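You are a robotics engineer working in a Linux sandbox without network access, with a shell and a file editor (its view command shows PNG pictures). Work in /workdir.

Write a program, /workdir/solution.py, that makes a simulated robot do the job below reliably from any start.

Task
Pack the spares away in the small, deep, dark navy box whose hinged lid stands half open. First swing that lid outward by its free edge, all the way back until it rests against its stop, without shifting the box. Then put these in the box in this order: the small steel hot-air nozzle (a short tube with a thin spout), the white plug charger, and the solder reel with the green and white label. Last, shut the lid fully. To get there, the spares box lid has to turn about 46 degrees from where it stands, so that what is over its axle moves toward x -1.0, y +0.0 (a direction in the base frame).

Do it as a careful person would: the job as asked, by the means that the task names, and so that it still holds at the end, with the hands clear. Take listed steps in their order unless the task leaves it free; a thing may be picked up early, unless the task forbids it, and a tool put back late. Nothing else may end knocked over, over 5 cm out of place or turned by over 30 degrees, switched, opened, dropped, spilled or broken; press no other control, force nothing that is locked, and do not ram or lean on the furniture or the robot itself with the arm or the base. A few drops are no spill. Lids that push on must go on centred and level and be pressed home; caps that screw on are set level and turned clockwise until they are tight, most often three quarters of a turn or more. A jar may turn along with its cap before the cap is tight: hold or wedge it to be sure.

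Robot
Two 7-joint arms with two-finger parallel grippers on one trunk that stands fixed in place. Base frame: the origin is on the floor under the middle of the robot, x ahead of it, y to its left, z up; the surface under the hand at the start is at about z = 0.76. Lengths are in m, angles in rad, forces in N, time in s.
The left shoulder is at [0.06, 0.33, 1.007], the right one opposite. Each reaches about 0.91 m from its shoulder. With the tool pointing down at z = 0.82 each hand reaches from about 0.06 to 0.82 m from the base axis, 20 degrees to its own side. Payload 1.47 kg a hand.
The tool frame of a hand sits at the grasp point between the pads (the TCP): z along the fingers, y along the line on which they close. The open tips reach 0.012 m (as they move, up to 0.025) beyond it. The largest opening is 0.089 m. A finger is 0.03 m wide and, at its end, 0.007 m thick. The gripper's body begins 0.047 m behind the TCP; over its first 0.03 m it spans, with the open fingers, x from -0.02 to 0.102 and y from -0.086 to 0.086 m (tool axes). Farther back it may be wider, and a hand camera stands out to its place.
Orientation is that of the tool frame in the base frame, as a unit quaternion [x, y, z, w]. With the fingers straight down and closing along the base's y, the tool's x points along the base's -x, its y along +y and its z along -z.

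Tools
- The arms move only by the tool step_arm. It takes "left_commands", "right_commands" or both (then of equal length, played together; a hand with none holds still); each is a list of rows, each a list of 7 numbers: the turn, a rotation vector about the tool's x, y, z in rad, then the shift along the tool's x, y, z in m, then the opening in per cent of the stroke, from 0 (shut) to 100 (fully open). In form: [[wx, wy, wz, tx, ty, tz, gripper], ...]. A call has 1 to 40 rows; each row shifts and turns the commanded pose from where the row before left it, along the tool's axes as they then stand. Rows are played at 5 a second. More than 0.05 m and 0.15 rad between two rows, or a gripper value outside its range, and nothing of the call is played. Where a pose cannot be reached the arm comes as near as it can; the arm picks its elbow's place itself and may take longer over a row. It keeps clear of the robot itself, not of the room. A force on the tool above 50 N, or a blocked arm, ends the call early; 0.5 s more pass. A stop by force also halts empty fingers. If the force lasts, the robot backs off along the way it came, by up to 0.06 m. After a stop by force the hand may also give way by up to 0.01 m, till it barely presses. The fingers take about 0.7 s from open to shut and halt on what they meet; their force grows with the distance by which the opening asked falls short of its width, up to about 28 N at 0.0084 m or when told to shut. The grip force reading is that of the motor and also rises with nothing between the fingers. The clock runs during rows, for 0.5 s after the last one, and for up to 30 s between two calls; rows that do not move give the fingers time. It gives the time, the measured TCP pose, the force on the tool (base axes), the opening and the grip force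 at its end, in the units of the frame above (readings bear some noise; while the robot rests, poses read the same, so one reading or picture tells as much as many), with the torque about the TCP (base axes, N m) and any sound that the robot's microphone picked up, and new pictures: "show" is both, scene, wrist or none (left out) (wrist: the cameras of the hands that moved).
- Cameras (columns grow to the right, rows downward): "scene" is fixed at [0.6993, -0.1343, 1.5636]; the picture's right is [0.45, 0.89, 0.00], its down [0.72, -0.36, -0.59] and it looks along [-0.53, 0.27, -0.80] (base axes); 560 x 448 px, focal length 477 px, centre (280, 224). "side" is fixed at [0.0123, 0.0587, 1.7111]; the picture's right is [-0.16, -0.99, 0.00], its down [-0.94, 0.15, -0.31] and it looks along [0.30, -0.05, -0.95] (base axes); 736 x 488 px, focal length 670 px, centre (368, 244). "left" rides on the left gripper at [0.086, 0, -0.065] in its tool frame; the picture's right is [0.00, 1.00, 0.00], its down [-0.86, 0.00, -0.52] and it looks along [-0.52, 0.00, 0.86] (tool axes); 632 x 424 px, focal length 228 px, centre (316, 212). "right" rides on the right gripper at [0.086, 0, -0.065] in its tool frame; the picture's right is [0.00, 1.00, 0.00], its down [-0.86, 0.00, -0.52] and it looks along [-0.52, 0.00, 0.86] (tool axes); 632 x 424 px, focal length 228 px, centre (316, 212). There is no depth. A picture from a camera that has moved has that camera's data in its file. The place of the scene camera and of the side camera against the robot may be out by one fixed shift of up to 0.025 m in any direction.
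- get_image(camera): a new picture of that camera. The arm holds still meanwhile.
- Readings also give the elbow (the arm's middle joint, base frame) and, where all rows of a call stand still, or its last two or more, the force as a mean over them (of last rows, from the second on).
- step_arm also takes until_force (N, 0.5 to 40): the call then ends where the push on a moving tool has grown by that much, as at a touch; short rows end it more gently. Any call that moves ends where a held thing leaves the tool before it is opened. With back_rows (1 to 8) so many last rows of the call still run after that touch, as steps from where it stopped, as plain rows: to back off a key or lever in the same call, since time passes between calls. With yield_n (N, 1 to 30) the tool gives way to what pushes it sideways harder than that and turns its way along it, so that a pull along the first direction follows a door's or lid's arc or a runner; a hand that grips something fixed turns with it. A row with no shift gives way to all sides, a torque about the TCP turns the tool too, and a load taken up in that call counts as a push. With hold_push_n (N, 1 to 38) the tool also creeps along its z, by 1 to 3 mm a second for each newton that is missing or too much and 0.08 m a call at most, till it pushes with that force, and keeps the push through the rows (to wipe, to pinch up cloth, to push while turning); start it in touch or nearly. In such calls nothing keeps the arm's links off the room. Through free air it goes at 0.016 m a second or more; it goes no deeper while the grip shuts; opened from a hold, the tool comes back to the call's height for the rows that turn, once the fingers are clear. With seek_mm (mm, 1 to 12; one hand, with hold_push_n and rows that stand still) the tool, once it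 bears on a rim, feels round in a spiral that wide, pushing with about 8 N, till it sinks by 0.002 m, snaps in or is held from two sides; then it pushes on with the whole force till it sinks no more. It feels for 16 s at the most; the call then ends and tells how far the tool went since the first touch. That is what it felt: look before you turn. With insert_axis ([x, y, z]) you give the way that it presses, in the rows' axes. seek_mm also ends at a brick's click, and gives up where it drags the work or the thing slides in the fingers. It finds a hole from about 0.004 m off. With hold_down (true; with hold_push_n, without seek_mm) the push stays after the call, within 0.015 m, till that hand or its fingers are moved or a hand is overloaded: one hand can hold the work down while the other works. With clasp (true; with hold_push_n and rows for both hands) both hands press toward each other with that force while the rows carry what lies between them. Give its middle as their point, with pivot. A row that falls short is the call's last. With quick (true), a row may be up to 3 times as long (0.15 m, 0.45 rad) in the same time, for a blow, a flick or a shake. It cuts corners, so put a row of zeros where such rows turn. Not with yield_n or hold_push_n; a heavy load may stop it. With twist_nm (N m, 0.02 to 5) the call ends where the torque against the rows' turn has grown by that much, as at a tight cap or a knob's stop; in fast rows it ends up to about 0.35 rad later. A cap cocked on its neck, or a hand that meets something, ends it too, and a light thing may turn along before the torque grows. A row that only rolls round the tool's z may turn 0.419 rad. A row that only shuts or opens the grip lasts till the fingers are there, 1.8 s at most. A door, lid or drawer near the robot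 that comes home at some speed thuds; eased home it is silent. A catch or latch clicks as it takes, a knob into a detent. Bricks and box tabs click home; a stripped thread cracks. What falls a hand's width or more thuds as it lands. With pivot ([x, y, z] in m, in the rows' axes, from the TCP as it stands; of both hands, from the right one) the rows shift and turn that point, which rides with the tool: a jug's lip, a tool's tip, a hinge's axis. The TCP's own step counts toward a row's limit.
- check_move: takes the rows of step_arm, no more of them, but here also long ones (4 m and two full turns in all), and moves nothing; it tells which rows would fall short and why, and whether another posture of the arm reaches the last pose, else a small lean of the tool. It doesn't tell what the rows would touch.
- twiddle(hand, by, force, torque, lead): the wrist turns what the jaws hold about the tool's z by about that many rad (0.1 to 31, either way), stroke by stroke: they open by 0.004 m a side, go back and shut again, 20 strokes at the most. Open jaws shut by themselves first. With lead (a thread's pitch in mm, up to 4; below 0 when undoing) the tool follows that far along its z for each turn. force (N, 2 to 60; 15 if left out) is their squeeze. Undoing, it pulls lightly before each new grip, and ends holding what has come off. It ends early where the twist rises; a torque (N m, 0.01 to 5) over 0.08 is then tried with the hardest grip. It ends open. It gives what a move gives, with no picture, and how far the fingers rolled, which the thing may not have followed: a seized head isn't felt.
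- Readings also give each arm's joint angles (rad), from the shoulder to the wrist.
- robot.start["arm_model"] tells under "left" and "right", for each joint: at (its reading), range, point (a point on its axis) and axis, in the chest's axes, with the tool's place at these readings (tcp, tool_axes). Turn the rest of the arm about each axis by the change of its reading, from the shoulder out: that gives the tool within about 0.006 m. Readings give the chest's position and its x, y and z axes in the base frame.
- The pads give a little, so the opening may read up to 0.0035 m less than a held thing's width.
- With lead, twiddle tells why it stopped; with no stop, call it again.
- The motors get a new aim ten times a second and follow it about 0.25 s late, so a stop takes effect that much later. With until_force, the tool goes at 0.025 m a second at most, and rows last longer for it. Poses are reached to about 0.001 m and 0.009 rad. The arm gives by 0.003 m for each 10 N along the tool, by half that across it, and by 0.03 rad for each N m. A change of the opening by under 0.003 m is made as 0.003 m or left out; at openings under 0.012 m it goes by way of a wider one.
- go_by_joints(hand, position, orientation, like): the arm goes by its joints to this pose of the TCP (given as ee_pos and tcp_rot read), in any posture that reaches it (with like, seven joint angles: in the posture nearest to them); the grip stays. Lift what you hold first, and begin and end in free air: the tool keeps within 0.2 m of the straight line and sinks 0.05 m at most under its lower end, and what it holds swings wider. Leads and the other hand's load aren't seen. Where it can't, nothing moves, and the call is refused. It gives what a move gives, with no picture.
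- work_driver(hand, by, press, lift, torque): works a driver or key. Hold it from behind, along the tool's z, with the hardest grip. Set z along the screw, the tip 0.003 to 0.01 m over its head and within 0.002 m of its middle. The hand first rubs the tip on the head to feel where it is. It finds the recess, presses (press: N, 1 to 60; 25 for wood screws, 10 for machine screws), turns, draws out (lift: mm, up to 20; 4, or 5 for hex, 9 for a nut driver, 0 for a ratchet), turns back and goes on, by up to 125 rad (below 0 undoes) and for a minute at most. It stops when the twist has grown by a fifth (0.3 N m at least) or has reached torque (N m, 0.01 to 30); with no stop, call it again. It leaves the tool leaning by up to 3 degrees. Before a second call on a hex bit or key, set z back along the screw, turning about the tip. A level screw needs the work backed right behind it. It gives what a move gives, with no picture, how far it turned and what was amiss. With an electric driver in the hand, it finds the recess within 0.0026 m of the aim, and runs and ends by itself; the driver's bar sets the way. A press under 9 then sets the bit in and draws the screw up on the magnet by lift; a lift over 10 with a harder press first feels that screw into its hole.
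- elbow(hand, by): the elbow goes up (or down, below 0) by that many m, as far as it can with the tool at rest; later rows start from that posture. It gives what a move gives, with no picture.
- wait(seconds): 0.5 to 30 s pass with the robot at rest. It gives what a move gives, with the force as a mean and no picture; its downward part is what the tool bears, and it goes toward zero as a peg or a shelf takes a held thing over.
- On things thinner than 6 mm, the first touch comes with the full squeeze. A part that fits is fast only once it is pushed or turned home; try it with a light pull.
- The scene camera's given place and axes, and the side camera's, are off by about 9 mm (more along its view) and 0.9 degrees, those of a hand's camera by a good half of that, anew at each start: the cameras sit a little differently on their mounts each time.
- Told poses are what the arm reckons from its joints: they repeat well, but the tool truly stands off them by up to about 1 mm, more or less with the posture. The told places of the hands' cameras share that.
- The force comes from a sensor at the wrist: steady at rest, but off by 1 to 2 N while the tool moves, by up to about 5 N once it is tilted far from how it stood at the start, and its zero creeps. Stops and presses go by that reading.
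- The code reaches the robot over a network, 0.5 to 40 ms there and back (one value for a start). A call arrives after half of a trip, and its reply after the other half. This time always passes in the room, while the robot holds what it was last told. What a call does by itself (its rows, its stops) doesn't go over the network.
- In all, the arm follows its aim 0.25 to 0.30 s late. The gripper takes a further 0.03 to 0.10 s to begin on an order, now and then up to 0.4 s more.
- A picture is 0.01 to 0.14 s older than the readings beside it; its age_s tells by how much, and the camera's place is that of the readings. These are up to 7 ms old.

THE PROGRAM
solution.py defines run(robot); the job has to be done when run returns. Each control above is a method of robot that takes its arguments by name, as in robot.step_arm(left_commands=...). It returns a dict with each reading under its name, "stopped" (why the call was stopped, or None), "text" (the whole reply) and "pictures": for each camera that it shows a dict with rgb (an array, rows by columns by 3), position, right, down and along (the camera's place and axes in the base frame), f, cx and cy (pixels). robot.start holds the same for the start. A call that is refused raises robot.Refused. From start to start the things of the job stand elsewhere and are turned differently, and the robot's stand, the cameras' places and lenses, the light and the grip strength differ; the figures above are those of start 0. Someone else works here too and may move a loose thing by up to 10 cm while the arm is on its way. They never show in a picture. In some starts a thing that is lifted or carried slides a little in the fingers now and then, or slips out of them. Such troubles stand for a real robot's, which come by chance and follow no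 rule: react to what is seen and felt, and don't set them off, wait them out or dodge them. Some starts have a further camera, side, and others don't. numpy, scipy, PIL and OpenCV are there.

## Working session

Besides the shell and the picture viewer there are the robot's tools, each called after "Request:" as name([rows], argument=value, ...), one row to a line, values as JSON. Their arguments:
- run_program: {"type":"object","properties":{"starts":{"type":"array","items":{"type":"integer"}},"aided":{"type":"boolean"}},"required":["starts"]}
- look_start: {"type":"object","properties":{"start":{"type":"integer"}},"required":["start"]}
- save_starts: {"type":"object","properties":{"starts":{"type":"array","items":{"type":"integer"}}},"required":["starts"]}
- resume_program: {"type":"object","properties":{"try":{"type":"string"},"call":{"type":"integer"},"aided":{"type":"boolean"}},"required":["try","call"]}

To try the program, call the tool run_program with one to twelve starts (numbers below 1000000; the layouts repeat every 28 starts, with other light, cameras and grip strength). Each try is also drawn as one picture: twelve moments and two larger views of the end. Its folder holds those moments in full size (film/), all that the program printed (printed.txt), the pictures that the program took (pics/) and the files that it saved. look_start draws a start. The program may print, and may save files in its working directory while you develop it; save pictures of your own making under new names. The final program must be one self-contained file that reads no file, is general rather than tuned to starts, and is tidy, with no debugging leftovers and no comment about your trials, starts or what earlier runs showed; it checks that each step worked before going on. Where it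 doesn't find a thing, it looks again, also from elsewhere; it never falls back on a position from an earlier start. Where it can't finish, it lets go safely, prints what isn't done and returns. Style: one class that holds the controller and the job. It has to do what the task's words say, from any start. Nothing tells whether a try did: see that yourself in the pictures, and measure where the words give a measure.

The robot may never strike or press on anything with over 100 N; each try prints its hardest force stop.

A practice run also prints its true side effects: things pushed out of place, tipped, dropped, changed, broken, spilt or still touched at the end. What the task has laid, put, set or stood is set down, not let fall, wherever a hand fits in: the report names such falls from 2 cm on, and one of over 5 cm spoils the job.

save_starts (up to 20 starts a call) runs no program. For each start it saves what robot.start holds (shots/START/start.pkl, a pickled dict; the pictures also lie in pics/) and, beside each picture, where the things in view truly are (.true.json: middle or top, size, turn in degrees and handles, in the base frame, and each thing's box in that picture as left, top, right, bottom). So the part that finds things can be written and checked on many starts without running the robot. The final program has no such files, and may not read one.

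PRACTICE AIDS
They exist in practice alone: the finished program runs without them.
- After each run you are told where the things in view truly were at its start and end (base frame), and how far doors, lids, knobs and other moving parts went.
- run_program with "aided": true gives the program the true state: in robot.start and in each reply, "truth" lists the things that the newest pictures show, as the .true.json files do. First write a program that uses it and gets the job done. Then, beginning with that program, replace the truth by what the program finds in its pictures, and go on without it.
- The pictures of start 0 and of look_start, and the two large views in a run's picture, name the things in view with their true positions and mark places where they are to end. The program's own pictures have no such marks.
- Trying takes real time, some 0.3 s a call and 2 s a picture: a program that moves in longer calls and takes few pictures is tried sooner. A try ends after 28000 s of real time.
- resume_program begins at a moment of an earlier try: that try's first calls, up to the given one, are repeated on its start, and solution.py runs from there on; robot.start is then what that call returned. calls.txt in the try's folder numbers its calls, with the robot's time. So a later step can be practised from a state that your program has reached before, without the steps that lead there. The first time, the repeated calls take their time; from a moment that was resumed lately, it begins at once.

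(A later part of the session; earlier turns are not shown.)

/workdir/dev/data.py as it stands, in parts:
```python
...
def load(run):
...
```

```bash
cd /workdir; cat src/c_job.py
```

```text
# ---------------------------------------------------------------- the arms
# A pose is (x, y, z, yaw, pitch, roll) of the TCP.

def upright(point, z, yaw):
    return np.array([point[0], point[1], z, yaw, 0.0, 0.0])


def slid_to(pose, z):
    """The pose moved along its fingers to the height z."""
    fingers = tool_axes(*pose[3:])[:, 2]
    return np.r_[pose[:3] + fingers * (z - pose[2]) / fingers[2], pose[3:]]


def leaning(point, yaw, toward, lean):
    """The shut hand with its tips where they'd be if it stood upright there, pointing outward."""
    angles = yaw, lean * np.cos(toward - yaw), lean * np.sin(toward - yaw)
    return np.r_[point - tip_reach(0.0) * (UP + tool_axes(*angles)[:, 2]), angles]


def grip_pose(spare, turn, pitch, roll):
    """Where the hand, turned and leaning so, holds the spare with its tips off the ground."""
    rest, axes = spare.rest, tool_axes(spare.heading + turn, pitch, roll)
    dip = 0.015 * abs(np.sin(pitch)) + (rest.width / 2 + 0.01) * abs(np.sin(roll))
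    tips = spare.position + max(rest.bite, dip + 0.0025) * UP
    return np.r_[tips - axes @ [rest.offset, 0, tip_reach(rest.width)],
                 spare.heading + turn, pitch, roll]


def held_solids(spare, turn, pitch):
    """The spare in the tool frame. Closing jaws roll it into line with themselves."""
    pose = grip_pose(spare, turn, pitch, 0.0)
    return [(solid - pose[:3]) @ tool_axes(*pose[3:]) for solid in spare_solids(spare)]


def waypoints(start, goal, step, turn=0.13):
    change = goal - start
    count = max(np.linalg.norm(change[:3]) / step, np.linalg.norm(change[3:]) / turn)
    return np.linspace(start, goal, int(count) + 2)[1:]


def arm_model(start, hand):
    model = start["arm_model"][hand]
    chest, axes = np.array(start["chest position"]), np.array(start["chest axes"])
    limits = np.array(model["range"])
    limits[3, 0] = STRAIGHT_ELBOW
    return SimpleNamespace(
        side=SIDE[hand], at=np.array(model["at"]), limits=limits,
        points=chest + model["point"] @ axes, axes=model["axis"] @ axes,
        tcp=chest + model["tcp"] @ axes, tool=(model["tool_axes"] @ axes).T)


def bearing(arm, point):
    return np.arctan2(*(point[:2] - arm.points[0, :2])[::-1])


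def within_reach(arm, pose):
    """A pose above all things, drawn toward the shoulder if the arm would have to stretch."""
    outward, fingers = direction(bearing(arm, pose)), tool_axes(*pose[3:])[:, 2]
    across = outward - (outward @ fingers) * fingers
    across /= np.linalg.norm(across)
    wrist = pose[:3] - WRIST_BACK * fingers - 0.076 * across - arm.points[0]
    excess = wrist @ outward - np.sqrt(EASY_REACH ** 2 - wrist[2] ** 2)
    return np.r_[pose[:3] - max(excess, 0) * (pose[2] > CLEAR_Z) * outward, pose[3:]]


def shoulder_margin(arm, pose):
    """How well the wrist keeps off the other shoulder, on the scale of a joint's margin."""
    wrist = pose[:3] - WRIST_BACK * tool_axes(*pose[3:])[:, 2]
    return 10 * (apart(wrist, arm.points[0] * [1, -1, 1]) - 0.19)


def joint_margin(arm, joints):
    if joints is None:
        return -np.pi
    return np.min([joints - arm.limits[:, 0], arm.limits[:, 1] - joints])


def solve_joints(arm, joints, pose):
    """The nearest joint angles for a pose, as the arm itself picks them; None if out of reach."""
    target = tool_axes(*pose[3:])
    for _ in range(12):
        turned, shift, points, axes = np.eye(3), np.zeros(3), [], []
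        for point, axis, own in zip(arm.points, arm.axes,
                                    rotation(arm.axes * (joints - arm.at)[:, None])):
            points.append(turned @ point + shift)
            axes.append(turned @ axis)
            turned, shift = turned @ own, shift + turned @ (point - own @ point)
        tcp = turned @ arm.tcp + shift
        error = np.r_[pose[:3] - tcp,
                      Rotation.from_matrix(target @ (turned @ arm.tool).T).as_rotvec()]
        if np.abs(error).max() < 0.001:
            return joints
        jacobian = np.c_[np.cross(axes, tcp - np.array(points)), axes].T
        damped = jacobian @ jacobian.T + 1e-4 * np.eye(6)
        joints = joints + jacobian.T @ np.linalg.solve(damped, error)
    return None


def elbow_up(arm, pose):
    """Joint angles for a pose with the elbow above the line from shoulder to wrist."""
    heading = bearing(arm, pose)
    guess = [-arm.side * heading, 0.1, 0, 1.6, 0, 1.44, arm.side * wrap(pose[3] - heading)]
    return solve_joints(arm, np.array(guess), pose)


def wrist_turn(arm, start, goal):
    return abs(wrap(goal[3] - bearing(arm, goal)) - wrap(start[3] - bearing(arm, start)))


def route(arm, joints, start, goal):
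    """The way round to a goal that keeps the joints off their limits.

    Gives the joints' least margin, the goal with its yaw unwound, and the joints there.
    """
    short, ways = wrap(goal[3] - start[3]), []
    for turn in (short, short - np.copysign(2 * np.pi, short)):
        end, now, margin = np.r_[goal[:3], start[3] + turn, goal[4:]], joints, np.pi
        for pose in waypoints(start, end, 0.05, 0.3):
            now = solve_joints(arm, now, within_reach(arm, pose))
            margin = min(margin, joint_margin(arm, now), shoulder_margin(arm, pose))
            if margin < 0:
                break
        ways.append((margin, end, now))
        if margin > 0.03:
            break
    return max(ways, key=lambda way: way[0])


def ease(arm, poses, joints=None):
    """The joints' least margin through these poses, starting from these joints or elbow up."""
    joints = elbow_up(arm, within_reach(arm, poses[0])) if joints is None else joints
    start, least = poses[0], joint_margin(arm, joints)
    for goal in poses[1:]:
        if least > 0:
            margin, start, joints = route(arm, joints, start, goal)
            least = min(least, margin)
    return least


# ---------------------------------------------------------------- the job

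class SparesPacker:
    """Opens the box, packs the spares and shuts it. A RuntimeError is a setback to try again."""

    def __init__(self, robot):
        self.robot = robot
        self.state = robot.start
        self.arms = {hand: arm_model(robot.start, hand) for hand in SIDE}
        self.opening = dict.fromkeys(SIDE, STROKE)
        self.hand = "left"             # the working hand
        self.parked = set()            # the hands that are out of the way
        self.dead_ends = []            # (hand, pose) that could not be reached
        self.surveys = 0
        self.mounts = None             # the hand cameras' mount errors
        self.box = None
        self.panel = np.zeros((0, 3))  # top points of the tall panel
        self.spares = {}               # each spare as last seen
        self.settled = set()           # things that a second look has found unmoved
        self.homes = {}                # where each spare was first picked up
        self.packed = {}               # where each spare lies in the box
        self.held = None

    def run(self):
        steps = [("find the box", self.survey), ("open the lid", self.open_lid),
                 *((f"pack the {name}", lambda name=name: self.pack(name)) for name in RESTS),
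                 ("shut the lid", self.shut_lid)]
        while steps and self.attempt(*steps[0], ATTEMPTS):
            print("Done:", steps.pop(0)[0])
            self.settled.clear()
        self.attempt("let go", self.put_back, 2)
        self.attempt("clear the hands", lambda: self.park(self.hand), 2)
        if steps:
            print("NOT DONE:", ", ".join(name for name, _ in steps))

    def attempt(self, name, step, tries):
        for _ in range(tries):
            try:
                step()
                return True
            except (RuntimeError, ValueError, self.robot.Refused) as setback:
                print(f"Setback ({name}): {setback}")
        return False

    # ------------------------------------------------------------ moving

    def tool(self, hand):
        return (np.array(self.state[hand + "_ee_pos"]),
                Rotation.from_quat(self.state[hand + "_tcp_rot"]).as_matrix())

    def pose(self, hand=None):
        position, axes = self.tool(hand or self.hand)
        yaw, pitch, roll = Rotation.from_matrix(axes).as_euler("ZYX")
        return np.r_[position, yaw, -pitch, wrap(roll - np.pi)]

    def joints(self, hand):
        return np.array(self.state[hand + "_joint angles"])

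    def gap(self):
        return self.state[self.hand + "_finger_gap"]

    def tips_z(self):
        position, axes = self.tool(self.hand)
        return position[2] + (hand_solids(self.gap())[0] @ axes[2]).min()

    def play(self, poses, **options):
        """Take the working hand through these poses; gives the reason if it was stopped."""
        position, axes = self.tool(self.hand)
        rows = []
        for pose in poses:
            turned = tool_axes(*pose[3:])
            row = np.r_[Rotation.from_matrix(axes.T @ turned).as_rotvec(),
                        axes.T @ (pose[:3] - position), 100 * self.opening[self.hand] / STROKE]
            rows.append(row.tolist())
            position, axes = pose[:3], turned
        self.parked.discard(self.hand)
        for first in range(0, len(rows), 40):
            self.state = self.robot.step_arm(**{self.hand + "_commands": rows[first:first + 40]},
                                             **options)
            if self.state["stopped"]:
                break
        self.check_grip()
        return self.state["stopped"]

    def path_to(self, goal, step):
        arm, start = self.arms[self.hand], self.pose()
        end = route(arm, self.joints(self.hand), start, goal)[1]
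        return [within_reach(arm, pose) for pose in waypoints(start, end, step)]

    def check_arrival(self, goal):
        miss = np.linalg.norm((self.pose() - within_reach(self.arms[self.hand], goal))[:3])
        if self.state["stopped"] or miss > 0.008:
            self.dead_ends.append((self.hand, goal))
            raise RuntimeError(f"the {self.hand} hand did not get there "
                               f"({self.state['stopped'] or 'out of reach'})")

    def move(self, goal, step=0.04, **options):
        self.play(self.path_to(goal, step), **options)
        self.check_arrival(goal)

    def fly(self, goal):
        """Go up and through free air to a pose, arriving with the elbow up."""
        self.rise()
        arm = self.arms[self.hand]
        pose = within_reach(arm, goal)
        posture = elbow_up(arm, pose)
        if posture is None:
            posture = self.joints(self.hand)
        self.parked.discard(self.hand)
        try:
            self.state = self.robot.go_by_joints(
                hand=self.hand, position=pose[:3].tolist(), like=posture.tolist(),
                orientation=Rotation.from_matrix(tool_axes(*pose[3:])).as_quat().tolist())
        except self.robot.Refused:
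            self.play(self.path_to(goal, 0.04))
        self.check_grip()
        self.check_arrival(goal)

    def at_height(self, z):
        return np.r_[self.pose()[:2], z, self.pose()[3:]]

    def rise(self, z=LOOK_Z):
        """Draw the hand back along its fingers or, where the arm can't, straight up."""
        if self.pose()[2] < z - 0.005:
            self.play(self.path_to(slid_to(self.pose(), z), 0.025))
        if self.pose()[2] < z - 0.005:
            self.move(self.at_height(z), 0.025)

    def feel_down(self, z, force):
        """Go straight down toward z; tells whether something stopped the hand first."""
        return bool(self.play(self.path_to(self.at_height(z), 0.003), until_force=force))

    def set_jaws(self, opening):
        self.opening[self.hand] = opening
        self.state = self.robot.step_arm(
            **{self.hand + "_commands": [[0, 0, 0, 0, 0, 0, 100 * opening / STROKE]]})

    def check_grip(self):
        """Notice a spare that has left the fingers, and where that was."""
        held = self.held
        if held and held.hand == self.hand and (
                self.gap() < 0.6 * held.spare.rest.width
                or "left the tool" in str(self.state["stopped"])):
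            self.held = None
            held.spare.position[:2] = self.pose()[:2]
            held.spare.exact = False
            raise RuntimeError(f"the {held.spare.name} slipped out of the fingers")

    def park(self, hand):
        self.hand = hand
        if hand not in self.parked:
            self.fly(upright((0.34, 0.48 * SIDE[hand]), 1.12, 0.0))
            self.parked.add(hand)

    def use(self, hand):
        """Make this the working hand, with the other one out of its way."""
        self.park("left" if hand == "right" else "right")
        self.hand = hand

    # ------------------------------------------------------------ planning

    def hands_for(self, point):
        if self.held:
            return [self.held.hand]
        return sorted(SIDE, key=lambda hand: -SIDE[hand] * point[1] - 0.1 * (hand == self.hand))

    def is_dead_end(self, hand, poses):
        return any(hand == other and apart(pose, end) < 0.015
                   and np.abs(wrap(pose - end)[3:]).max() < 0.1
                   for other, end in self.dead_ends for pose in poses)

    def choose(self, plans, purpose, joints=None):
        """The first of these plans (hand, poses, ...) that the arm can follow with ease."""
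        tried = []
        for plan in itertools.islice(plans, 150):
            margin = ease(self.arms[plan[0]], plan[1], joints)
            tried.append((min(margin, 0.06) if self.is_dead_end(*plan[:2]) else margin, plan))
            if tried[-1][0] > 0.2:
                break
        margin, plan = max(tried, key=lambda pair: pair[0], default=(0, None))
        if margin < 0.05:
            raise RuntimeError(f"no hand has room to {purpose}")
        return plan

    def obstacles(self, spare):
        others = [other for name, other in self.spares.items() if name != spare.name]
        return np.concatenate([box_points(self.box), self.panel, *map(spare_points, others)])

    def grips(self, spare):
        """Ways to grip a spare, with a merit for room and for leaning no more than needed.

        As a last resort a finger may brush what is low, for there the hand goes by feel.
        """
        rest, grips = spare.rest, []
        points, wanted = self.obstacles(spare), rest.fallen * LEAN_DOWN
        tall = points[:, 2] > BENCH_Z + 0.04
        leans = np.radians([0, -10, 10, -20, 20, -30, 30])
        for play in (0.024, 0.010):
            planes = swept_planes(hand_solids(rest.width + play))
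            for turn, pitch, roll in itertools.product(
                    np.arange(0, 2 * np.pi, rest.period or np.pi / 12), leans,
                    np.radians([0, -8, 8, -16, 16]) if rest.period else [0.0]):
                pose = grip_pose(spare, turn, pitch, roll)
                axes = tool_axes(*pose[3:])
                high, low = (clearance(planes, points[part], pose[:3], axes)[0]
                             for part in (tall, ~tall))
< truncated lines 347-432 >
...n self.choose((plan for _, plan in plans), f"take the {spare.name}")

    def plan_move(self, spare):
        """Straight into the box or else, if it has fallen or no hand can, first to a clearing."""
        if not spare.rest.fallen:
            with contextlib.suppress(RuntimeError):
                return self.plan_pick(spare, self.slots)
        return self.plan_pick(spare, self.clearings)

    # ------------------------------------------------------------ looking

    def look(self):
        self.state = self.robot.wait(seconds=0.5)
        picture = self.robot.get_image(camera=self.hand)["pictures"][self.hand]
        position, axes = self.tool(self.hand)
        solids = finger_solids(self.gap())
        if self.held and self.held.hand == self.hand:
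            solids += self.held.solids
        mount = self.mounts[self.hand] if self.mounts else np.zeros(6)
        return make_view(picture, self.hand, mount, [position + solid @ axes.T for solid in solids])

    def survey(self):
        """Look over the whole bench with both hands, each time from somewhat other places."""
        shift = np.array([0.03, 0.02, 0, 0.4, 0, 0]) * (0, 1, -1)[self.surveys % 3]
        self.surveys += 1
        views = []
        for hand in SIDE:
            self.use(hand)
            for pose in SURVEY_POSES + shift:
                self.fly(pose * [1, SIDE[hand], 1, SIDE[hand], 1, 1])
                views.append(self.look())
        self.mounts = self.mounts or calibrate(views)
        if not self.mounts:
            raise RuntimeError("the cameras do not agree on the bench")
        if not self.locate_box(views):
            raise RuntimeError("the box is not to be seen")
        self.panel = panel_points(views, self.box)
        self.locate_spares(views)

    def observe(self, point):
        """Look down on a place from three sides and note what stands there now."""
        hand, poses = self.choose(
            ((hand, [upright(point, LOOK_Z, bearing(self.arms[hand], point) + turn + aside)
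                     for turn in (-2.0, 0.0, 2.0)])
             for aside in (0, 0.5, -0.5) for hand in self.hands_for(point)), "look")
        self.use(hand)
        views = []
        for pose in poses:
            self.fly(pose)
            views.append(self.look())
        if point is self.box or box_has_moved(views, self.box, 0.004):
            if not self.locate_box(views):
                self.survey()
        self.locate_spares(views, point)
        return views

    def locate_box(self, views):
        """Fit the box where it last stood, or else wherever the views show it."""
        fits = [fit_box(views, [*self.box[:3], angle]) for angle in LID_GUESSES
                if self.box is not None]
        if not fits or best_box(fits)[1] < 0.75:
            fits.append(search_box(views))
        box, share, count = best_box(fits)
        if share > 0.6 and count > 100:
            self.box = box
        return self.box is box

    def locate_spares(self, views, point=None):
        """Note the spares on the bench, the big ones first, as they may pass for the nozzle.

        A survey is exact enough to grip by, unless the spare may have fallen: that takes views
        from right above it.
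        """
        masks = spare_masks(views, self.box, False)
        area, least_score = (BENCH_AREA, 0.3) if point is None else (square(point, 0.18), SURE)
        for name in ("charger", "reel", "nozzle"):
            if name in self.packed or (self.held and self.held.spare.name == name):
                continue
            spare = (search_dropped(views, masks, name, area) if name in self.homes
                     else search_spare(views, masks, name, area, RESTS[name][0]))
            known = self.spares.get(name)
            if spare.score < least_score:
                continue
            if name == "charger":
                spare.heading = turn_to_prongs(views, masks, spare)
            spare.exact = spare.score > SURE and (name not in self.homes if point is None
                                                  else apart(spare.position, point) < 0.05)
            if spare.exact or not known or apart(spare.position, known.position) > 0.005:
                self.spares[name] = spare
            masks = [mask | cover(view, spare_solids(spare), 3) for view, mask in zip(views, masks)]

    def check_box(self, view, tolerance):
        """Make sure that the box stands as last seen; a doubt found groundless is not repeated."""
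        if "box" not in self.settled and box_has_moved([view], self.box, tolerance):
            before = self.box
            self.observe(self.box)
            if apart(self.box, before) < 0.002:
                self.settled.add("box")
            raise RuntimeError("the box seemed to have moved")

    def check_spare(self, view, spare):
        """The same for a spare that the hand is about to take."""
        name, place = spare.name, spare.position
        masks = spare_masks([view], self.box, False)
        seen = max(fit_spare([view], masks, spare),
                   search_spare([view], masks, name, square(place, 0.03), spare.rest),
                   key=lambda fit: fit.score)
        if name not in self.settled and (seen.score < 0.3 or apart(seen.position, place) > 0.007):
            if self.home_in(name) and apart(self.spares[name].position, place) < 0.003:
                self.settled.add(name)
            raise RuntimeError(f"the {name} seemed to have moved")

    def over_box(self, point):
        foot, body, _, _ = box_frames(self.box)
        return bool((np.abs((point - foot) @ body)[:2] < INNER_HALF).all())

    def home_in(self, name):
        """Look at a spare's supposed place, and at any better lead; tells whether it is found."""
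        tried = None
        for _ in range(3):
            spare = self.spares.get(name)
            if spare is not tried and not spare.exact and not self.over_box(spare.position):
                self.observe(spare.position)
            tried = spare
        return name in self.spares and self.spares[name].exact

    def find(self, name):
        """Look for a spare where it last was, in the box and all over the bench.

        Gives the spare if it is on the bench, and None if it is in the box.
        """
        last = self.spares.get(name)
        if self.home_in(name):
            return self.spares[name]
        if name in self.homes:
            inside = search_in_box(self.observe(self.box), self.box, name)
            if inside is not None:
                self.spares[name], self.packed[name] = last, inside
                return None
        self.survey()
        if self.home_in(name):
            return self.spares[name]
        if name not in self.homes or not self.over_box(last.position):
            raise RuntimeError(f"the {name} is not to be seen")
        print(f"The {name} does not show in the box, but left the hand over it and is nowhere else")
        self.spares[name], self.packed[name] = last, last.position
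        return None

    # ------------------------------------------------------------ the lid

    def lid_point(self, angle, radius, thickness=0.0):
        _, _, hinge, lid = box_frames([*self.box[:3], angle])
        return hinge + lid @ [radius, 0, thickness]

    def stroke(self, points):
        """Bring a shut hand down to the first of these TCP points and sweep it along the rest.

        The hand leans only where it could not reach otherwise.
        """
        planes, plans = swept_planes(hand_solids(0.0)), []
        for lean, yaw, hand in itertools.product((0, 0.15, 0.3), (self.box[2], self.box[2] + np.pi),
                                                 self.hands_for(self.box)):
            toward = bearing(self.arms[hand], self.box)
            path = np.array([leaning(point, yaw, toward, lean) for point in points])
            if clearance(planes, self.panel, path[:, :3], tool_axes(*path[0, 3:])).min() > 0:
                plans.append((hand, [slid_to(path[0], LOOK_Z), *path]))
        hand, poses = self.choose(plans, "reach the lid")
        self.use(hand)
        self.fly(poses[0])
        self.set_jaws(0.0)
        self.check_box(self.look(), 0.004)
        self.move(poses[1], 0.015)
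        if len(poses) > 2 and self.play(poses[2:]):
            raise RuntimeError("the hand was stopped at the lid")

    def open_lid(self):
        """Push the tab on the lid's free edge back along its arc until the lid is at its stop."""
        for _ in range(3):
            if self.box[3] > LID_STOP - np.radians(3):
                return
            if self.box[3] < np.radians(40):
                raise RuntimeError("the lid has fallen shut")
            front = direction(self.box[2])
            angles = np.linspace(self.box[3], LID_STOP + np.radians(0.3), 20)
            arc = [self.lid_point(angle, TAB_RADIUS) + 0.015 * front + 0.013 * UP
                   for angle in angles]
            self.stroke([arc[0] + 0.012 * front, arc[0] + 0.005 * front, *arc, arc[-1], arc[-1],
                         arc[-1] + 0.015 * front])
            self.observe(self.box)
        raise RuntimeError("the lid is not at its stop")

    def shut_lid(self):
        """Swing the lid down from behind, then press its free edge home past the catch."""
        def tip_on_lid(angle):
            return (self.lid_point(angle, 0.093, LID_THICKNESS) - 0.015 * direction(self.box[2])
                    + tip_reach(0.0) * UP)

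        if self.box[3] > np.radians(10):
            arc = [tip_on_lid(angle) for angle in np.linspace(self.box[3], np.radians(12), 30)]
            self.stroke([arc[0] - 0.014 * direction(self.box[2]) + 0.004 * UP, *arc])
            self.observe(self.box)
            if self.box[3] > np.radians(10):
                raise RuntimeError("the lid is still up")
        self.stroke([tip_on_lid(0) + 0.02 * UP])
        self.press_home()

    def press_home(self):
        """Press ever harder until the catch clicks, then feel whether the lid stays down."""
        shut = RIM_Z + LID_THICKNESS + self.pose()[2] - self.tips_z()
        for force in (20, 30, 40):
            self.feel_down(shut - 0.025, force)
            clicked = "click" in self.state["text"]
            self.move(self.at_height(shut + 0.01), 0.005)
            if clicked:
                break
        stays_down = self.feel_down(shut - 0.004, 3) and self.pose()[2] < shut + 0.0025
        self.rise()
        if not stays_down:
            raise RuntimeError("the lid does not go home")

    # ------------------------------------------------------------ the spares

    def pack(self, name):
        if not self.held:
            if name in self.homes:
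                self.observe(self.box)  # a mishap with this spare may have jolted the lid
            spare = self.find(name)
            if not spare:
                return
            if self.box[3] < LID_STOP - np.radians(5):
                self.open_lid()
            self.pick(spare)
        self.put_away()
        if self.find(name):
            raise RuntimeError(f"the {name} is not in the box yet")

    def pick(self, spare):
        """Grip a spare. Under one that may have been dropped, first feel how low the ground is."""
        spare.exact, dropped = False, spare.name in self.homes
        hand, (above, pose, *_), grip, goals_of = self.plan_move(spare)
        self.use(hand)
        self.fly(above)
        self.opening[hand] = grip.opening
        for z in (CLEAR_Z, pose[2] + 0.04):
            self.move(slid_to(pose, z), 0.03)
            view = self.look()
            self.check_box(view, 0.008)
            if not spare.rest.fallen:
                self.check_spare(view, spare)
        self.move(pose, 0.005, until_force=6)
        if dropped:
            on_bench = self.feel_down(pose[2] - (self.tips_z() - BENCH_Z) - 0.007, 3)
            pose = np.r_[pose[:2], pose[2] if on_bench else pose[2] + TABLE_Z - BENCH_Z, pose[3:]]
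            self.move(pose, 0.003)
        self.set_jaws(0.0)
        if abs(self.gap() - spare.rest.width) > 0.004:
            self.set_jaws(grip.opening)
            raise RuntimeError(f"the fingers did not close on the {spare.name}")
        self.homes.setdefault(spare.name, spare.position.copy())
        self.held = SimpleNamespace(hand=hand, spare=spare, turn=grip.angles[0], origin=pose,
                                    solids=held_solids(spare, *grip.angles[:2]), goals_of=goals_of)

    def carry(self, goal):
        """Take the held spare to over a goal, no higher than what is in the way demands."""
        slid = [solid + [0, 0, SLIDE] for solid in self.held.solids]
        planes = swept_planes(hand_solids(self.gap()) + slid)
        points = self.obstacles(self.held.spare)
        for z in np.arange(max(RIM_Z + 0.01, self.pose()[2]), LOOK_Z + 0.02, 0.01):
            start = slid_to(self.pose(), z)
            end = route(self.arms[self.hand], self.joints(self.hand), start, slid_to(goal, z))[1]
            if all(clearance(planes, points, pose[:3], tool_axes(*pose[3:]))[0] > 0.008
                   for pose in waypoints(start, end, 0.02)):
                break
        self.rise(z)
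        self.move(slid_to(goal, z), 0.025)

    def set_down(self, goal):
        """Lower the held spare until it is borne, and let go of it there."""
        self.move(slid_to(goal, goal[2] + SLIDE + 0.004), 0.005, until_force=6)
        for force in (2.5, 5):
            path = self.path_to(slid_to(goal, goal[2] - 0.004), 0.003)
            borne = self.play(path, until_force=force)
            if not borne or self.pose()[2] < goal[2] + 0.003:
                break
        spare, self.held = self.held.spare, None
        self.set_jaws(max(self.gap() + RELEASE, 0.012))
        self.move(slid_to(goal, goal[2] + 0.07), 0.01)
        self.rise()

    def put_away(self):
        """Set the held spare down at the best of its goals."""
        held, spare = self.held, self.held.spare
        self.hand = held.hand
        plans = ((held.hand, [self.pose(), self.at_height(CLEAR_Z), slid_to(goal, CLEAR_Z), goal])
                 for _, goal in held.goals_of(spare, held.solids))
        goal = self.choose(plans, f"put the {spare.name} away", self.joints(held.hand))[1][-1]
        self.carry(goal)
        self.check_box(self.look(), 0.004)
        try:
            self.set_down(goal)
        except RuntimeError:
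            self.put_back()  # a bump shifts the spare in the fingers, so it has to be gripped anew
            raise
        middle = goal[:3] + tool_axes(*goal[3:]) @ held.solids[0].mean(0)
        spare.position, spare.heading = np.r_[middle[:2], FLOOR_Z], goal[3] - held.turn

    def put_back(self):
        """Set whatever is still held down where it was taken from."""
        if self.held:
            self.hand = self.held.hand
            self.carry(self.held.origin)
            self.set_down(self.held.origin)


def run(robot):
    SparesPacker(robot).run()
```

View /workdir/runs/032_start66/film.png

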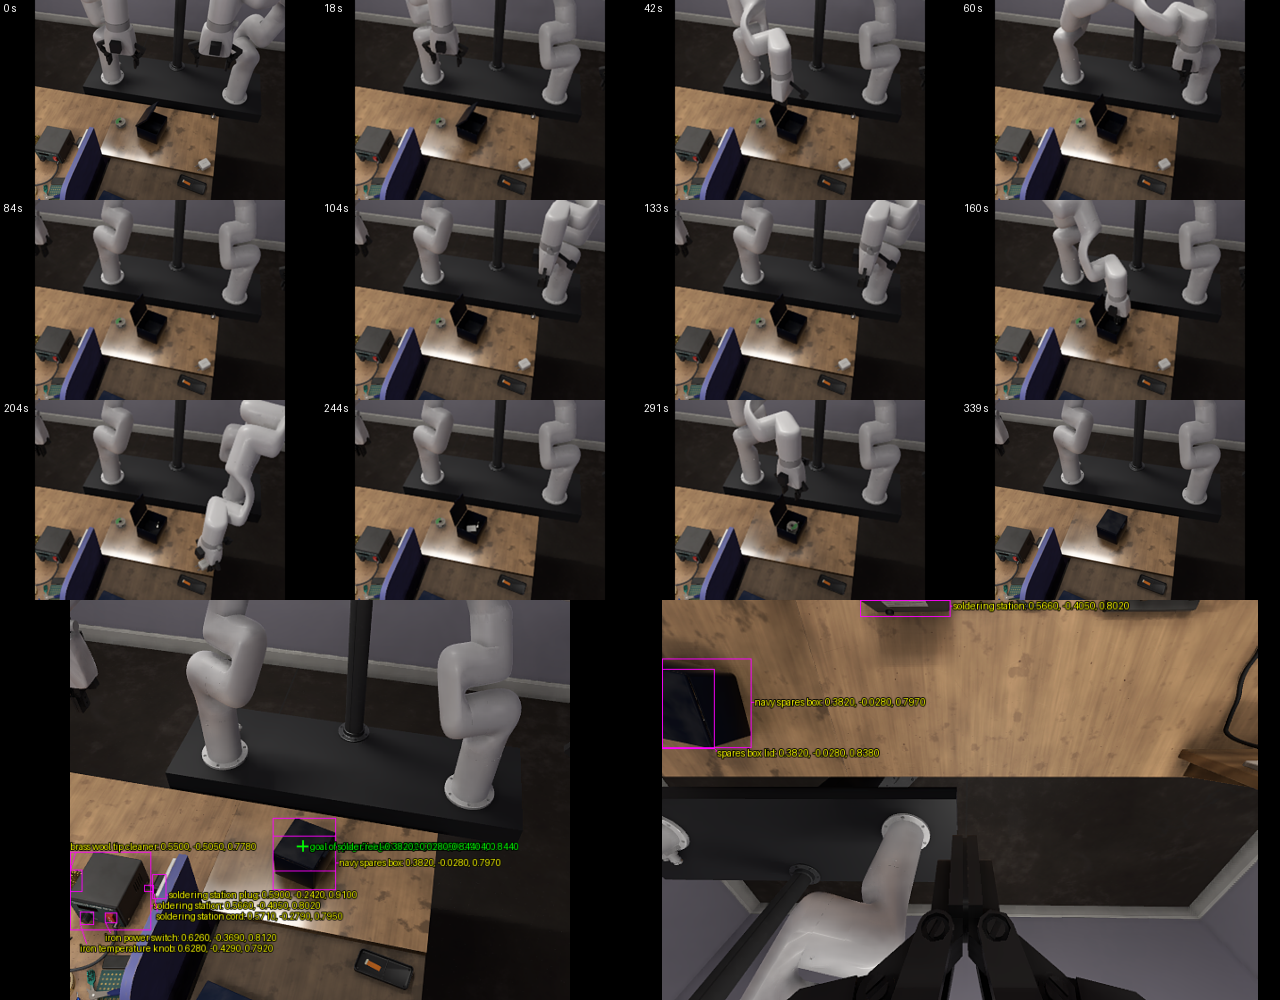

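```bash
cd /workdir; sed -n 345,435p src/c_job.py; cut -c1-170 runs/032_start66/calls.txt | sed -n 30,100p
```

```text
                high, low = (clearance(planes, points[part], pose[:3], axes)[0]
                             for part in (tall, ~tall))
                camera = pose[:3] + axes @ [0.102, 0, -0.047]
                if high > 0.001 and low > -0.004 and camera[2] > BENCH_Z + 0.015:
                    merit = (np.interp(min(high, low), [-0.004, 0.001, 0.008, 0.02],
                                       [-0.02, 0.001, 0.009, 0.01])
                             + 0.15 * play - 0.012 * abs(pitch - wanted) - 0.016 * abs(roll))
                    grips.append(SimpleNamespace(
                        merit=merit, angles=(turn, pitch, roll), opening=rest.width + play,
                        approach=[slid_to(pose, LOOK_Z), pose, slid_to(pose, CLEAR_Z)]))
        return sorted(grips, key=lambda grip: -grip.merit)

    def slots(self, spare, solids):
        """Poses at which a spare held so would stand in the box as (room, pose), the best first.

        The nozzle goes to a front corner, the charger to the middle and the reel on the charger.
        """
        foot, body, _, _ = box_frames(self.box)
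        support, wishes, pull, enough = FLOOR_Z, [foot], 0.02, 0.008
        if spare.name == "nozzle":
            wishes, pull, enough = box_mouth(self.box)[[2, 5]], 0.2, 0.006
        elif spare.name == "reel":
            support += self.spares["charger"].rest.solids[0][:, 2].max() + 0.0005
            wishes, pull = [self.packed["charger"]], 0.8
        z = support + np.concatenate(solids)[:, 2].max()
        planes = swept_planes(hand_solids(spare.rest.width + RELEASE) + solids)
        points = self.obstacles(spare)
        points = points[(points[:, 2] > support + 0.002) & (apart(points.T, foot) < 0.14)]
        options = []
        for yaw in self.box[2] + np.radians(np.arange(-110, 111, 10)):
            best, axes = np.zeros(2), tool_axes(yaw)
            for half, cell in ((0.03, 0.006), (0.0045, 0.0015)):
                local = grid(square(best, half), cell, z - BENCH_Z).reshape(-1, 3)
                spots = foot + local @ body.T
                room = clearance(planes, points, spots, axes)
                middles = spots + axes @ solids[0].mean(0)
                astray = np.linalg.norm((middles[:, None] - wishes)[..., :2], axis=2).min(1)
                merit = np.minimum(room, enough) - pull * astray
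                k = merit.argmax()
                best = local[k]
            if room[k] > -0.001:
                options.append((merit[k], room[k], upright(spots[k], z, yaw)))
        return [option[1:] for option in sorted(options, key=lambda option: -option[0])]

    def clearings(self, spare, solids):
        """The same for poses at which it would come to stand on the bench, even if it had fallen.

        They lie amid the places where things have stood, and so away from the bench's edges.
        """
        places = [np.r_[self.box[:2], BENCH_Z],
                  *(self.homes.get(name, other.position) for name, other in self.spares.items())]
        middle = np.mean(places, axis=0)
        spots = np.linspace(middle, places, 6).reshape(-1, 3)
        parts = hand_solids(spare.rest.width + RELEASE) + solids
        planes, points, options = swept_planes(parts), self.obstacles(spare), []
        pitch = spare.rest.fallen * LEAN_UP
        for yaw in np.arange(12) * np.pi / 6:
            axes = tool_axes(yaw, pitch)
            lowest = (np.concatenate(parts) @ axes[2]).min()
            positions = spots - np.r_[axes[:2] @ solids[0].mean(0), lowest]
            room = clearance(planes, points, positions, axes)
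            merit = np.minimum(room, 0.02) - 0.1 * apart(spots.T, middle)
            k = merit.argmax()
            if room[k] > 0.004:
                options.append((merit[k], room[k], np.r_[positions[k], yaw, pitch, 0]))
        return [option[1:] for option in sorted(options, key=lambda option: -option[0])]

    def plan_pick(self, spare, goals_of):
        """A hand and a grip with room both where the spare lies and at one of its goals."""
        rest, goals, plans = spare.rest, {}, []
        hands = self.hands_for((spare.position[:2] + self.box[:2]) / 2)
        grips = (grip for grip in self.grips(spare)
                 if any(ease(arm, grip.approach) > 0.05 for arm in self.arms.values()))
        for grip in itertools.islice(grips, 8 if rest.period else 24):
            turn, pitch, _ = grip.angles
            hold = (turn if rest.period else 0.0, pitch)
            if hold not in goals:
                count = 3 if goals_of == self.slots else 12
                goals[hold] = goals_of(spare, held_solids(spare, *hold))[:count]
            for (rank, hand), (order, (room, goal)) in itertools.product(enumerate(hands),
                                                                         enumerate(goals[hold])):
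                merit = (grip.merit + 1.5 * min(room, 0.004) - 0.0005 * rank
                         - 0.0015 * order / len(goals[hold])
                         - 0.0003 * wrist_turn(self.arms[hand], grip.approach[1], goal))
                poses = [*grip.approach, slid_to(goal, CLEAR_Z), goal]
                plans.append((merit, (hand, poses, grip, goals_of)))
        plans.sort(key=lambda pair: -pair[0])
        return self.choose((plan for _, plan in plans), f"take the {spare.name}")

    def plan_move(self, spare):
        """Straight into the box or else, if it has fallen or no hand can, first to a clearing."""
30 47.9 s get_image
31 50.9 s go_by_joints
32 51.9 s wait
33 51.9 s get_image
34 54.9 s go_by_joints
35 55.9 s wait
36 55.9 s get_image
37 59.5 s go_by_joints
38 60.7 s step_arm
39 61.7 s wait
40 61.7 s get_image
41 62.5 s step_arm
42 63.8 s step_arm
43 66.6 s go_by_joints
44 69.0 s go_by_joints
45 70.0 s wait
46 70.0 s get_image
47 73.0 s go_by_joints
48 74.0 s wait
49 74.0 s get_image
50 77.0 s go_by_joints
51 78.0 s wait
52 78.0 s get_image
53 83.7 s go_by_joints
54 86.5 s go_by_joints
55 87.8 s step_arm
56 88.8 s wait
57 88.9 s get_image
58 89.7 s step_arm
59 90.8 s step_arm
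60 93.7 s go_by_joints
61 96.1 s go_by_joints
62 97.1 s wait
63 97.1 s get_image
64 100.1 s go_by_joints
65 101.1 s wait
66 101.1 s get_image
67 104.1 s go_by_joints
68 105.1 s wait
69 105.1 s get_image
70 110.6 s go_by_joints
71 114.1 s go_by_joints
72 115.2 s step_arm
73 116.2 s wait
74 116.2 s get_image
75 118.0 s step_arm
76 119.6 s step_arm
77 122.2 s go_by_joints
78 124.7 s go_by_joints
79 125.7 s wait
80 125.7 s get_image
81 128.7 s go_by_joints
82 129.7 s wait
83 129.7 s get_image
84 132.6 s go_by_joints
85 133.6 s wait
86 133.7 s get_image
87 139.3 s go_by_joints
88 142.1 s go_by_joints
89 143.3 s step_arm
90 144.3 s wait
91 144.3 s get_image
92 145.7 s step_arm
93 146.7 s wait
94 146.7 s get_image
95 149.1 s step_arm
96 150.3 s step_arm
97 152.3 s step_arm
98 155.1 s step_arm
99 156.1 s wait
100 156.1 s get_image
```

```bash
cd /workdir; sh dev/build.sh; cat dev/build.sh; ls dev; cat dev/hook.py 2>/dev/null | head -70
```

```text
cd /workdir; cat src/a_models.py src/b_vision.py src/c_job.py > dev/main.py; cp dev/main.py solution.py
if [ "$1" != final ]; then cat >> solution.py <<X

import sys; sys.path.insert(0,'/workdir/dev'); import hook
_run=run
def run(robot): hook.logged(_run,robot)
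X
fi
python -c "import ast;ast.parse(open('/workdir/solution.py').read())"
__pycache__
base.py
boxerr.py
build.sh
cal005.pkl
data.py
e1.py
e10.py
e11.py
e2.py
e3.py
e4.py
e5.py
e6.py
e7.py
e8.py
e9.py
ed.py
exp.sh
geo.py
hook.py
kin.py
main.py
moments.pkl
moments.py
mont.py
o.png
rep.py
room.pkl
slips.py
story.py
summ.py
t_alarm.py
t_box.py
t_cal.py
t_cal2.py
t_cal3.py
t_dbg.py
t_dbg2.py
t_dims.py
t_fall2.py
t_fall3.py
t_fall4.py
t_fall5.py
t_fall6.py
t_fall7.py
t_fall8.py
t_fallen.py
t_false.py
t_fp.py
t_items0.py
t_items1.py
t_items2.py
t_items3.py
t_lid.py
t_look.py
t_noz.py
t_place.py
t_plan.py
t_plan2.py
t_rand.py
t_reel.py
t_room.py
t_vis.py
vis.py
x_drop.py
x_resume.py
x_tmp.py
import pickle,time,numpy as np,traceback
import sys,copy
def snap():
    f=sys._getframe()
    while f:
        p=f.f_locals.get('self')
        if type(p).__name__=='SparesPacker':
            return dict(box=copy.deepcopy(p.box),spares={k:(v.position.copy(),v.heading,getattr(v,'score',0)) for k,v in p.spares.items()},packed=copy.deepcopy(p.packed),held=p.held and copy.deepcopy(p.held.solids),mounts=p.mounts)
        f=f.f_back
class Logger:
    def __init__(s,robot):
        s._r=robot; s.start=robot.start; s.Refused=robot.Refused; s.calls=[]; s.f=open('trace.txt','w')
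    def __getattr__(s,n):
        def call(**kw):
            try: out=getattr(s._r,n)(**kw)
            except s.Refused as e: s.f.write('REFUSED %s %s\n'%(n,str(e)[:300])); raise
            s.calls.append((n,kw,out)); out['snap']=snap()
            fn=[f.name for f in traceback.extract_stack()[:-1] if f.filename.endswith('solution.py') and f.name not in('run','attempt','<lambda>','play')]
            if n=='wait': s.f.write('%d t%.1f %s\n'%(len(s.calls),out['time_s'],'/'.join(fn)+'/wait'))
            elif n!='get_image':
                h=kw.get('hand') or [k for k in kw if k.endswith('_commands')][0].split('_')[0]
                s.f.write('%d t%.1f %s %s n%d %s gap %.4f F%s q%s el%.2f %s%s\n'%(len(s.calls),out['time_s'],'/'.join(fn),h,len(kw.get(h+'_commands',[])),out[h+'_ee_pos'],out[h+'_finger_gap'],out[h+'_wrist_force'],np.round(out[h+'_joint angles'],1).tolist(),out[h+'_elbow'][2],(out['stopped'] or '')[:110],[l for l in out['text'].split('\n') if 'heard' in l or 'out of reach' in l] or ''))
            else:
                T=[(t['name'][-8:],t['centre'],t.get('now',t.get('yaw')),t.get('tilt')) for t in out.get('truth',[]) if t['name'] in('spares box lid','navy spares box','spare hot-air nozzle','plug charger','solder reel')]
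                s.f.write('%d PIC %s %s\n'%(len(s.calls),'/'.join(fn),T))
            s.f.flush(); return out
        return call
def logged(run,robot):
    L=Logger(robot); said=set()
    def say(*a):
        t=' '.join(map(str,a)); L.f.write('# '+t+'\n')
        if t not in said and not t.startswith('Done'): print(t[:160])
        said.add(t)
    run.__globals__['print']=say
    try: run(L)
    finally: pickle.dump((L.start,L.calls),open('calls.pkl','wb'))
class Refused(Exception): pass
class Replay:
        s.start,s.calls=pickle.load(open(path,'rb')); s.i=0; s.Refused=Refused
    def __getattr__(s,n):
        def call(**kw):
            m,k,out=s.calls[s.i]; s.i+=1
            if m!=n: raise KeyboardInterrupt('replay differs at %d'%s.i)
            return out
        return call
```

Request:
run_program(starts=[66], aided=false)

```text
start 66: the program ran to its end; ended at 251 s after 147 calls; force stops 0; side effects: none; picture: runs/033_start66/film.png
truly, at the start (base frame, m): spares box lid middle [0.376, -0.051, 0.877], turned to 53.8 degrees (shut 0.0, open 100.0); spare hot-air nozzle middle [0.242, 0.233, 0.777], turned 8.0 degrees; navy spares box middle [0.381, -0.029, 0.797], turned 167.0 degrees; plug charger middle [0.508, 0.211, 0.772], turned -48.0 degrees; solder reel middle [0.373, -0.181, 0.772], turned 170.0 degrees; soldering station plug middle [0.59, -0.242, 0.91], turned 0.0 degrees; soldering station cord middle [0.571, -0.279, 0.795]
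truly, at the end (base frame, m): spares box lid middle [0.382, -0.028, 0.838], turned to -0.0 degrees (shut 0.0, open 100.0); spare hot-air nozzle middle [0.42, -0.022, 0.781], turned -133.0 degrees; navy spares box middle [0.382, -0.028, 0.797], turned 167.0 degrees; plug charger middle [0.37, -0.036, 0.776], turned -143.0 degrees; solder reel middle [0.379, -0.028, 0.8], turned -84.0 degrees; soldering station middle [0.566, -0.405, 0.802], turned 90.0 degrees; soldering station plug middle [0.59, -0.242, 0.91], turned 0.0 degrees; brass wool tip cleaner middle [0.55, -0.505, 0.778], turned 90.0 degrees; iron power switch middle [0.626, -0.369, 0.812], turned to -12.0 degrees (shut -12.0, open 12.0); iron temperature knob middle [0.628, -0.429, 0.792], turned to 0.0 degrees (shut 0.0, open 270.0); soldering station cord middle [0.571, -0.279, 0.795]
truly, parts that move: spares box lid turns from 0 (shut) to 100 (open) degrees: 53.8 at the start, -0 to 100 on the way, -0 at the end; iron power switch turns from -12 (shut) to 12 (open) degrees: -12 at the start, -12 to -12 on the way, -12 at the end; iron temperature knob turns from 0 (shut) to 270 (open) degrees: 0 at the start, 0 to 0 on the way, 0 at the end; tool case lid turns from 0 (shut) to 105 (open) degrees: -0 at the start, -0 to -0 on the way, -0 at the end; side cutters arm turns from 0 (shut) to 26 (open) degrees: -0 at the start, -0 to -0 on the way, -0 at the end
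```

```bash
cd /workdir; sed -n 28,56p runs/033_start66/trace.txt | cut -c1-200; ls runs/032_start66/pics | head -60 | tr '\n' ' '; python - <<'E'
import json,glob
for f in sorted(glob.glob('runs/032_start66/pics/*.json')):
    d=json.load(open(f))
    n=f.split('/')[-1]
    if 9<int(n[:3])<30 : print(n,d.get('position'),d.get('along'),d.get('right'))
E
```

```text
27 t42.8 open_lid/observe/fly/rise right n4 [0.3725, -0.0676, 1.0311] gap 0.0000 F[0.1, -0.1, -0.1] q[0.7, -0.2, -0.0, 2.1, 0.0, 1.3, -0.7] el1.30 
28 t46.5 open_lid/observe/fly right n0 [0.3811, -0.0281, 1.0301] gap 0.0000 F[0.0, -0.2, -0.3] q[0.6, -0.1, 0.1, 2.0, 0.0, 1.3, 2.0] el1.30 
29 t47.5 open_lid/observe/look/wait
30 PIC open_lid/observe/look []
31 t50.5 open_lid/observe/fly right n0 [0.3813, -0.0279, 1.0299] gap 0.0000 F[0.1, 0.0, -0.2] q[0.7, -0.1, 0.0, 2.0, 0.0, 1.3, -0.0] el1.30 
32 t51.5 open_lid/observe/look/wait
33 PIC open_lid/observe/look []
34 t54.5 open_lid/observe/fly right n0 [0.3816, -0.0277, 1.0296] gap 0.0000 F[0.2, 0.1, 0.1] q[0.8, -0.1, -0.0, 2.0, -0.0, 1.3, -2.0] el1.30 
35 t55.5 open_lid/observe/look/wait
36 PIC open_lid/observe/look []
# Done: open the lid
37 t60.1 pack/pick/fly right n0 [0.2442, 0.229, 1.03] gap 0.0000 F[0.1, -0.2, -0.2] q[1.2, 0.4, 0.1, 1.3, -0.0, 1.4, -0.8] el1.26 
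38 t61.2 pack/pick/move right n3 [0.2446, 0.2273, 0.96] gap 0.0301 F[0.1, -0.2, 0.4] q[1.2, 0.4, 0.1, 1.5, -0.0, 1.2, -0.8] el1.26 
39 t62.2 pack/pick/look/wait
40 PIC pack/pick/look []
41 t63.7 pack/pick/move right n4 [0.2445, 0.229, 0.8479] gap 0.0301 F[0.2, 0.0, 0.6] q[1.2, 0.5, 0.0, 1.7, -0.0, 0.9, -0.8] el1.24 
42 t64.7 pack/pick/look/wait
43 PIC pack/pick/look []
44 t67.1 pack/pick/move right n9 [0.2444, 0.2292, 0.8071] gap 0.0301 F[0.1, -0.2, 0.1] q[1.2, 0.6, 0.1, 1.7, -0.0, 0.9, -0.8] el1.22 
45 t68.0 pack/pick/set_jaws right n1 [0.2444, 0.2292, 0.8071] gap 0.0061 F[0.2, -0.1, -0.1] q[1.2, 0.6, 0.1, 1.7, -0.0, 0.9, -0.8] el1.22 
46 t70.1 pack/put_away/carry/rise right n5 [0.2442, 0.2289, 0.9138] gap 0.0061 F[-0.2, -0.2, 0.1] q[1.2, 0.4, 0.1, 1.6, -0.0, 1.1, -0.8] el1.25 
47 t74.2 pack/put_away/carry/move right n18 [0.4135, -0.0229, 0.914] gap 0.0056 F[0.1, -0.3, -0.1] q[1.0, 0.1, -0.3, 2.1, 0.0, 0.9, 0.9] el1.30 
48 t75.2 pack/put_away/look/wait
49 PIC pack/put_away/look []
50 t79.2 pack/put_away/set_down/move right n17 [0.4136, -0.023, 0.8337] gap 0.0056 F[0.3, -0.1, 0.0] q[1.0, 0.2, -0.3, 2.2, 0.1, 0.7, 0.9] el1.29 
51 t81.4 pack/put_away/set_down right n9 [0.4142, -0.0224, 0.8151] gap 0.0056 F[-0.2, 0.0, 0.5] q[1.1, 0.2, -0.3, 2.2, 0.1, 0.7, 0.8] el1.28 stopped in row 9 (right hand): the force on the tool change
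52 t82.5 pack/put_away/set_down right n3 [0.4139, -0.0225, 0.8151] gap 0.0056 F[0.0, 0.1, 0.3] q[1.1, 0.2, -0.3, 2.2, 0.1, 0.7, 0.8] el1.28 stopped in row 3 (right hand): the force on the tool changed
53 t83.4 pack/put_away/set_down/set_jaws right n1 [0.4139, -0.0225, 0.815] gap 0.0120 F[0.0, -0.1, -0.1] q[1.1, 0.2, -0.3, 2.2, 0.1, 0.7, 0.9] el1.28 
54 t85.4 pack/put_away/set_down/move right n7 [0.4132, -0.0232, 0.882] gap 0.0120 F[0.2, -0.1, 0.2] q[1.1, 0.1, -0.4, 2.2, 0.1, 0.9, 0.9] el1.29 
000_left.json 000_left.png 000_right.json 000_right.png 000_scene.json 000_scene.png 000_side.json 000_side.png 005_left.json 005_left.png 008_left.json 008_left.png 012_left.json 012_left.png 017_right.json 017_right.png 020_right.json 020_right.png 024_right.json 024_right.png 029_right.json 029_right.png 037_right.json 037_right.png 041_right.json 041_right.png 044_right.json 044_right.png 049_right.json 049_right.png 056_left.json 056_left.png 060_left.json 060_left.png 063_left.json 063_left.png 070_right.json 070_right.png 077_left.json 077_left.png 080_left.json 080_left.png 084_left.json 084_left.png 090_right.json 090_right.png 098_left.json 098_left.png 101_left.json 101_left.png 105_left.json 105_left.png 111_right.json 111_right.png 114_right.json 114_right.png 121_right.json 121_right.png 131_right.json 131_right.png 012_left.json [0.6111, 0.0987, 1.167] [-0.2312, -0.0738, -0.9701] [0.2955, -0.9553, 0.0022]
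017_right.json [0.2247, -0.1437, 1.1641] [0.5132, 0.0217, -0.858] [-0.0408, 0.9992, 0.0009]
020_right.json [0.4479, 0.1554, 1.1565] [0.012, -0.3794, -0.9252] [0.9996, 0.0309, 0.0003]
024_right.json [0.6114, -0.0992, 1.1673] [-0.2337, 0.0717, -0.9697] [-0.2948, -0.9555, 0.0005]
029_right.json [0.4105, 0.0955, 1.0946] [-0.1153, -0.5027, -0.8568] [0.9738, -0.2272, 0.0022]
```

```bash
cd /workdir; cat > solution.py <<'E'
def run(robot):
    s = robot.start
    print(s["text"][:1500])
E
```

```text
(no output)
```

Request:
resume_program(try="032_start66", call=41)

```text
start 66: the program ran to its end; ended at 63 s after 0 calls; force stops 0; side effects: none; picture: runs/034_start66/film.png
truly, at the start (base frame, m): spares box lid middle [0.376, -0.051, 0.877], turned to 53.8 degrees (shut 0.0, open 100.0); spare hot-air nozzle middle [0.242, 0.233, 0.777], turned 8.0 degrees; navy spares box middle [0.381, -0.029, 0.797], turned 167.0 degrees; plug charger middle [0.508, 0.211, 0.772], turned -48.0 degrees; solder reel middle [0.373, -0.181, 0.772], turned 170.0 degrees; soldering station plug middle [0.59, -0.242, 0.91], turned 0.0 degrees; soldering station cord middle [0.571, -0.279, 0.795]
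truly, at the end (base frame, m): spares box lid middle [0.367, -0.09, 0.884], turned to 100.0 degrees (shut 0.0, open 100.0); spare hot-air nozzle middle [0.242, 0.233, 0.777], turned 8.0 degrees; navy spares box middle [0.381, -0.029, 0.797], turned 167.0 degrees; plug charger middle [0.508, 0.211, 0.772], turned -48.0 degrees; solder reel middle [0.373, -0.181, 0.772], turned 170.0 degrees; orange keypad flex middle [0.586, 0.159, 0.753], turned 162.0 degrees; opened phone housing middle [0.59, 0.18, 0.753], turned 170.0 degrees
truly, parts that move: spares box lid turns from 0 (shut) to 100 (open) degrees: 53.8 at the start, 53.8 to 100 on the way, 100 at the end; iron power switch turns from -12 (shut) to 12 (open) degrees: -12 at the start, -12 to -12 on the way, -12 at the end; iron temperature knob turns from 0 (shut) to 270 (open) degrees: 0 at the start, 0 to 0 on the way, 0 at the end; tool case lid turns from 0 (shut) to 105 (open) degrees: -0 at the start, -0 to -0 on the way, -0 at the end; side cutters arm turns from 0 (shut) to 26 (open) degrees: -0 at the start, -0 to -0 on the way, -0 at the end
time_s: 62.5
left_ee_pos: [0.3399, 0.4799, 1.12]
left_tcp_rot: [1.0, 0.001, -0.001, 0.001]
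left_wrist_force: [-0.2, 0.4, -0.3]
left_ft_torque: [-0.05, -0.03, 0.01]
left_finger_gap: 0.0888
left_gripper_force: 0.0
left_joint angles: [-0.48, -0.52, -0.009, 2.086, -0.003, 1.578, -0.487]
left_elbow: [-0.0291, 0.284, 1.287]
right_ee_pos: [0.2468, 0.2324, 0.9601]
right_tcp_rot: [-0.001, 1.0, 0.003, -0.001]
right_wrist_force: [0.2, 0.4, 0.0]
right_ft_torque: [-0.06, 0.02, -0.02]
right_finger_gap: 0.0301
right_gripper_force: 0.1
right_joint angles: [1.237, 0.421, 0.014, 1.506, -0.003, 1.211, -1.892]
right_elbow: [0.1141, -0.1712, 1.2529]
right hand out of reach, approached as far as the arm can: row 1 (row 1: the arm would meet the other arm; short by 0.028 m and 0.0 rad)
right joints allow a turn about the tool's z of: [5.236, -1.222]
chest position: [0.0, 0.0002, 1.0068]
chest axes: [[1.0, 0.0, 0.0], [0.0, 1.0, 0.0], [0.0, 0.0, 1.0]]
```

```bash
cd /workdir; sh dev/build.sh final; md5sum solution.py
```

```text
dfaf8649a126003649f0ad20bdc013f3  solution.py
```

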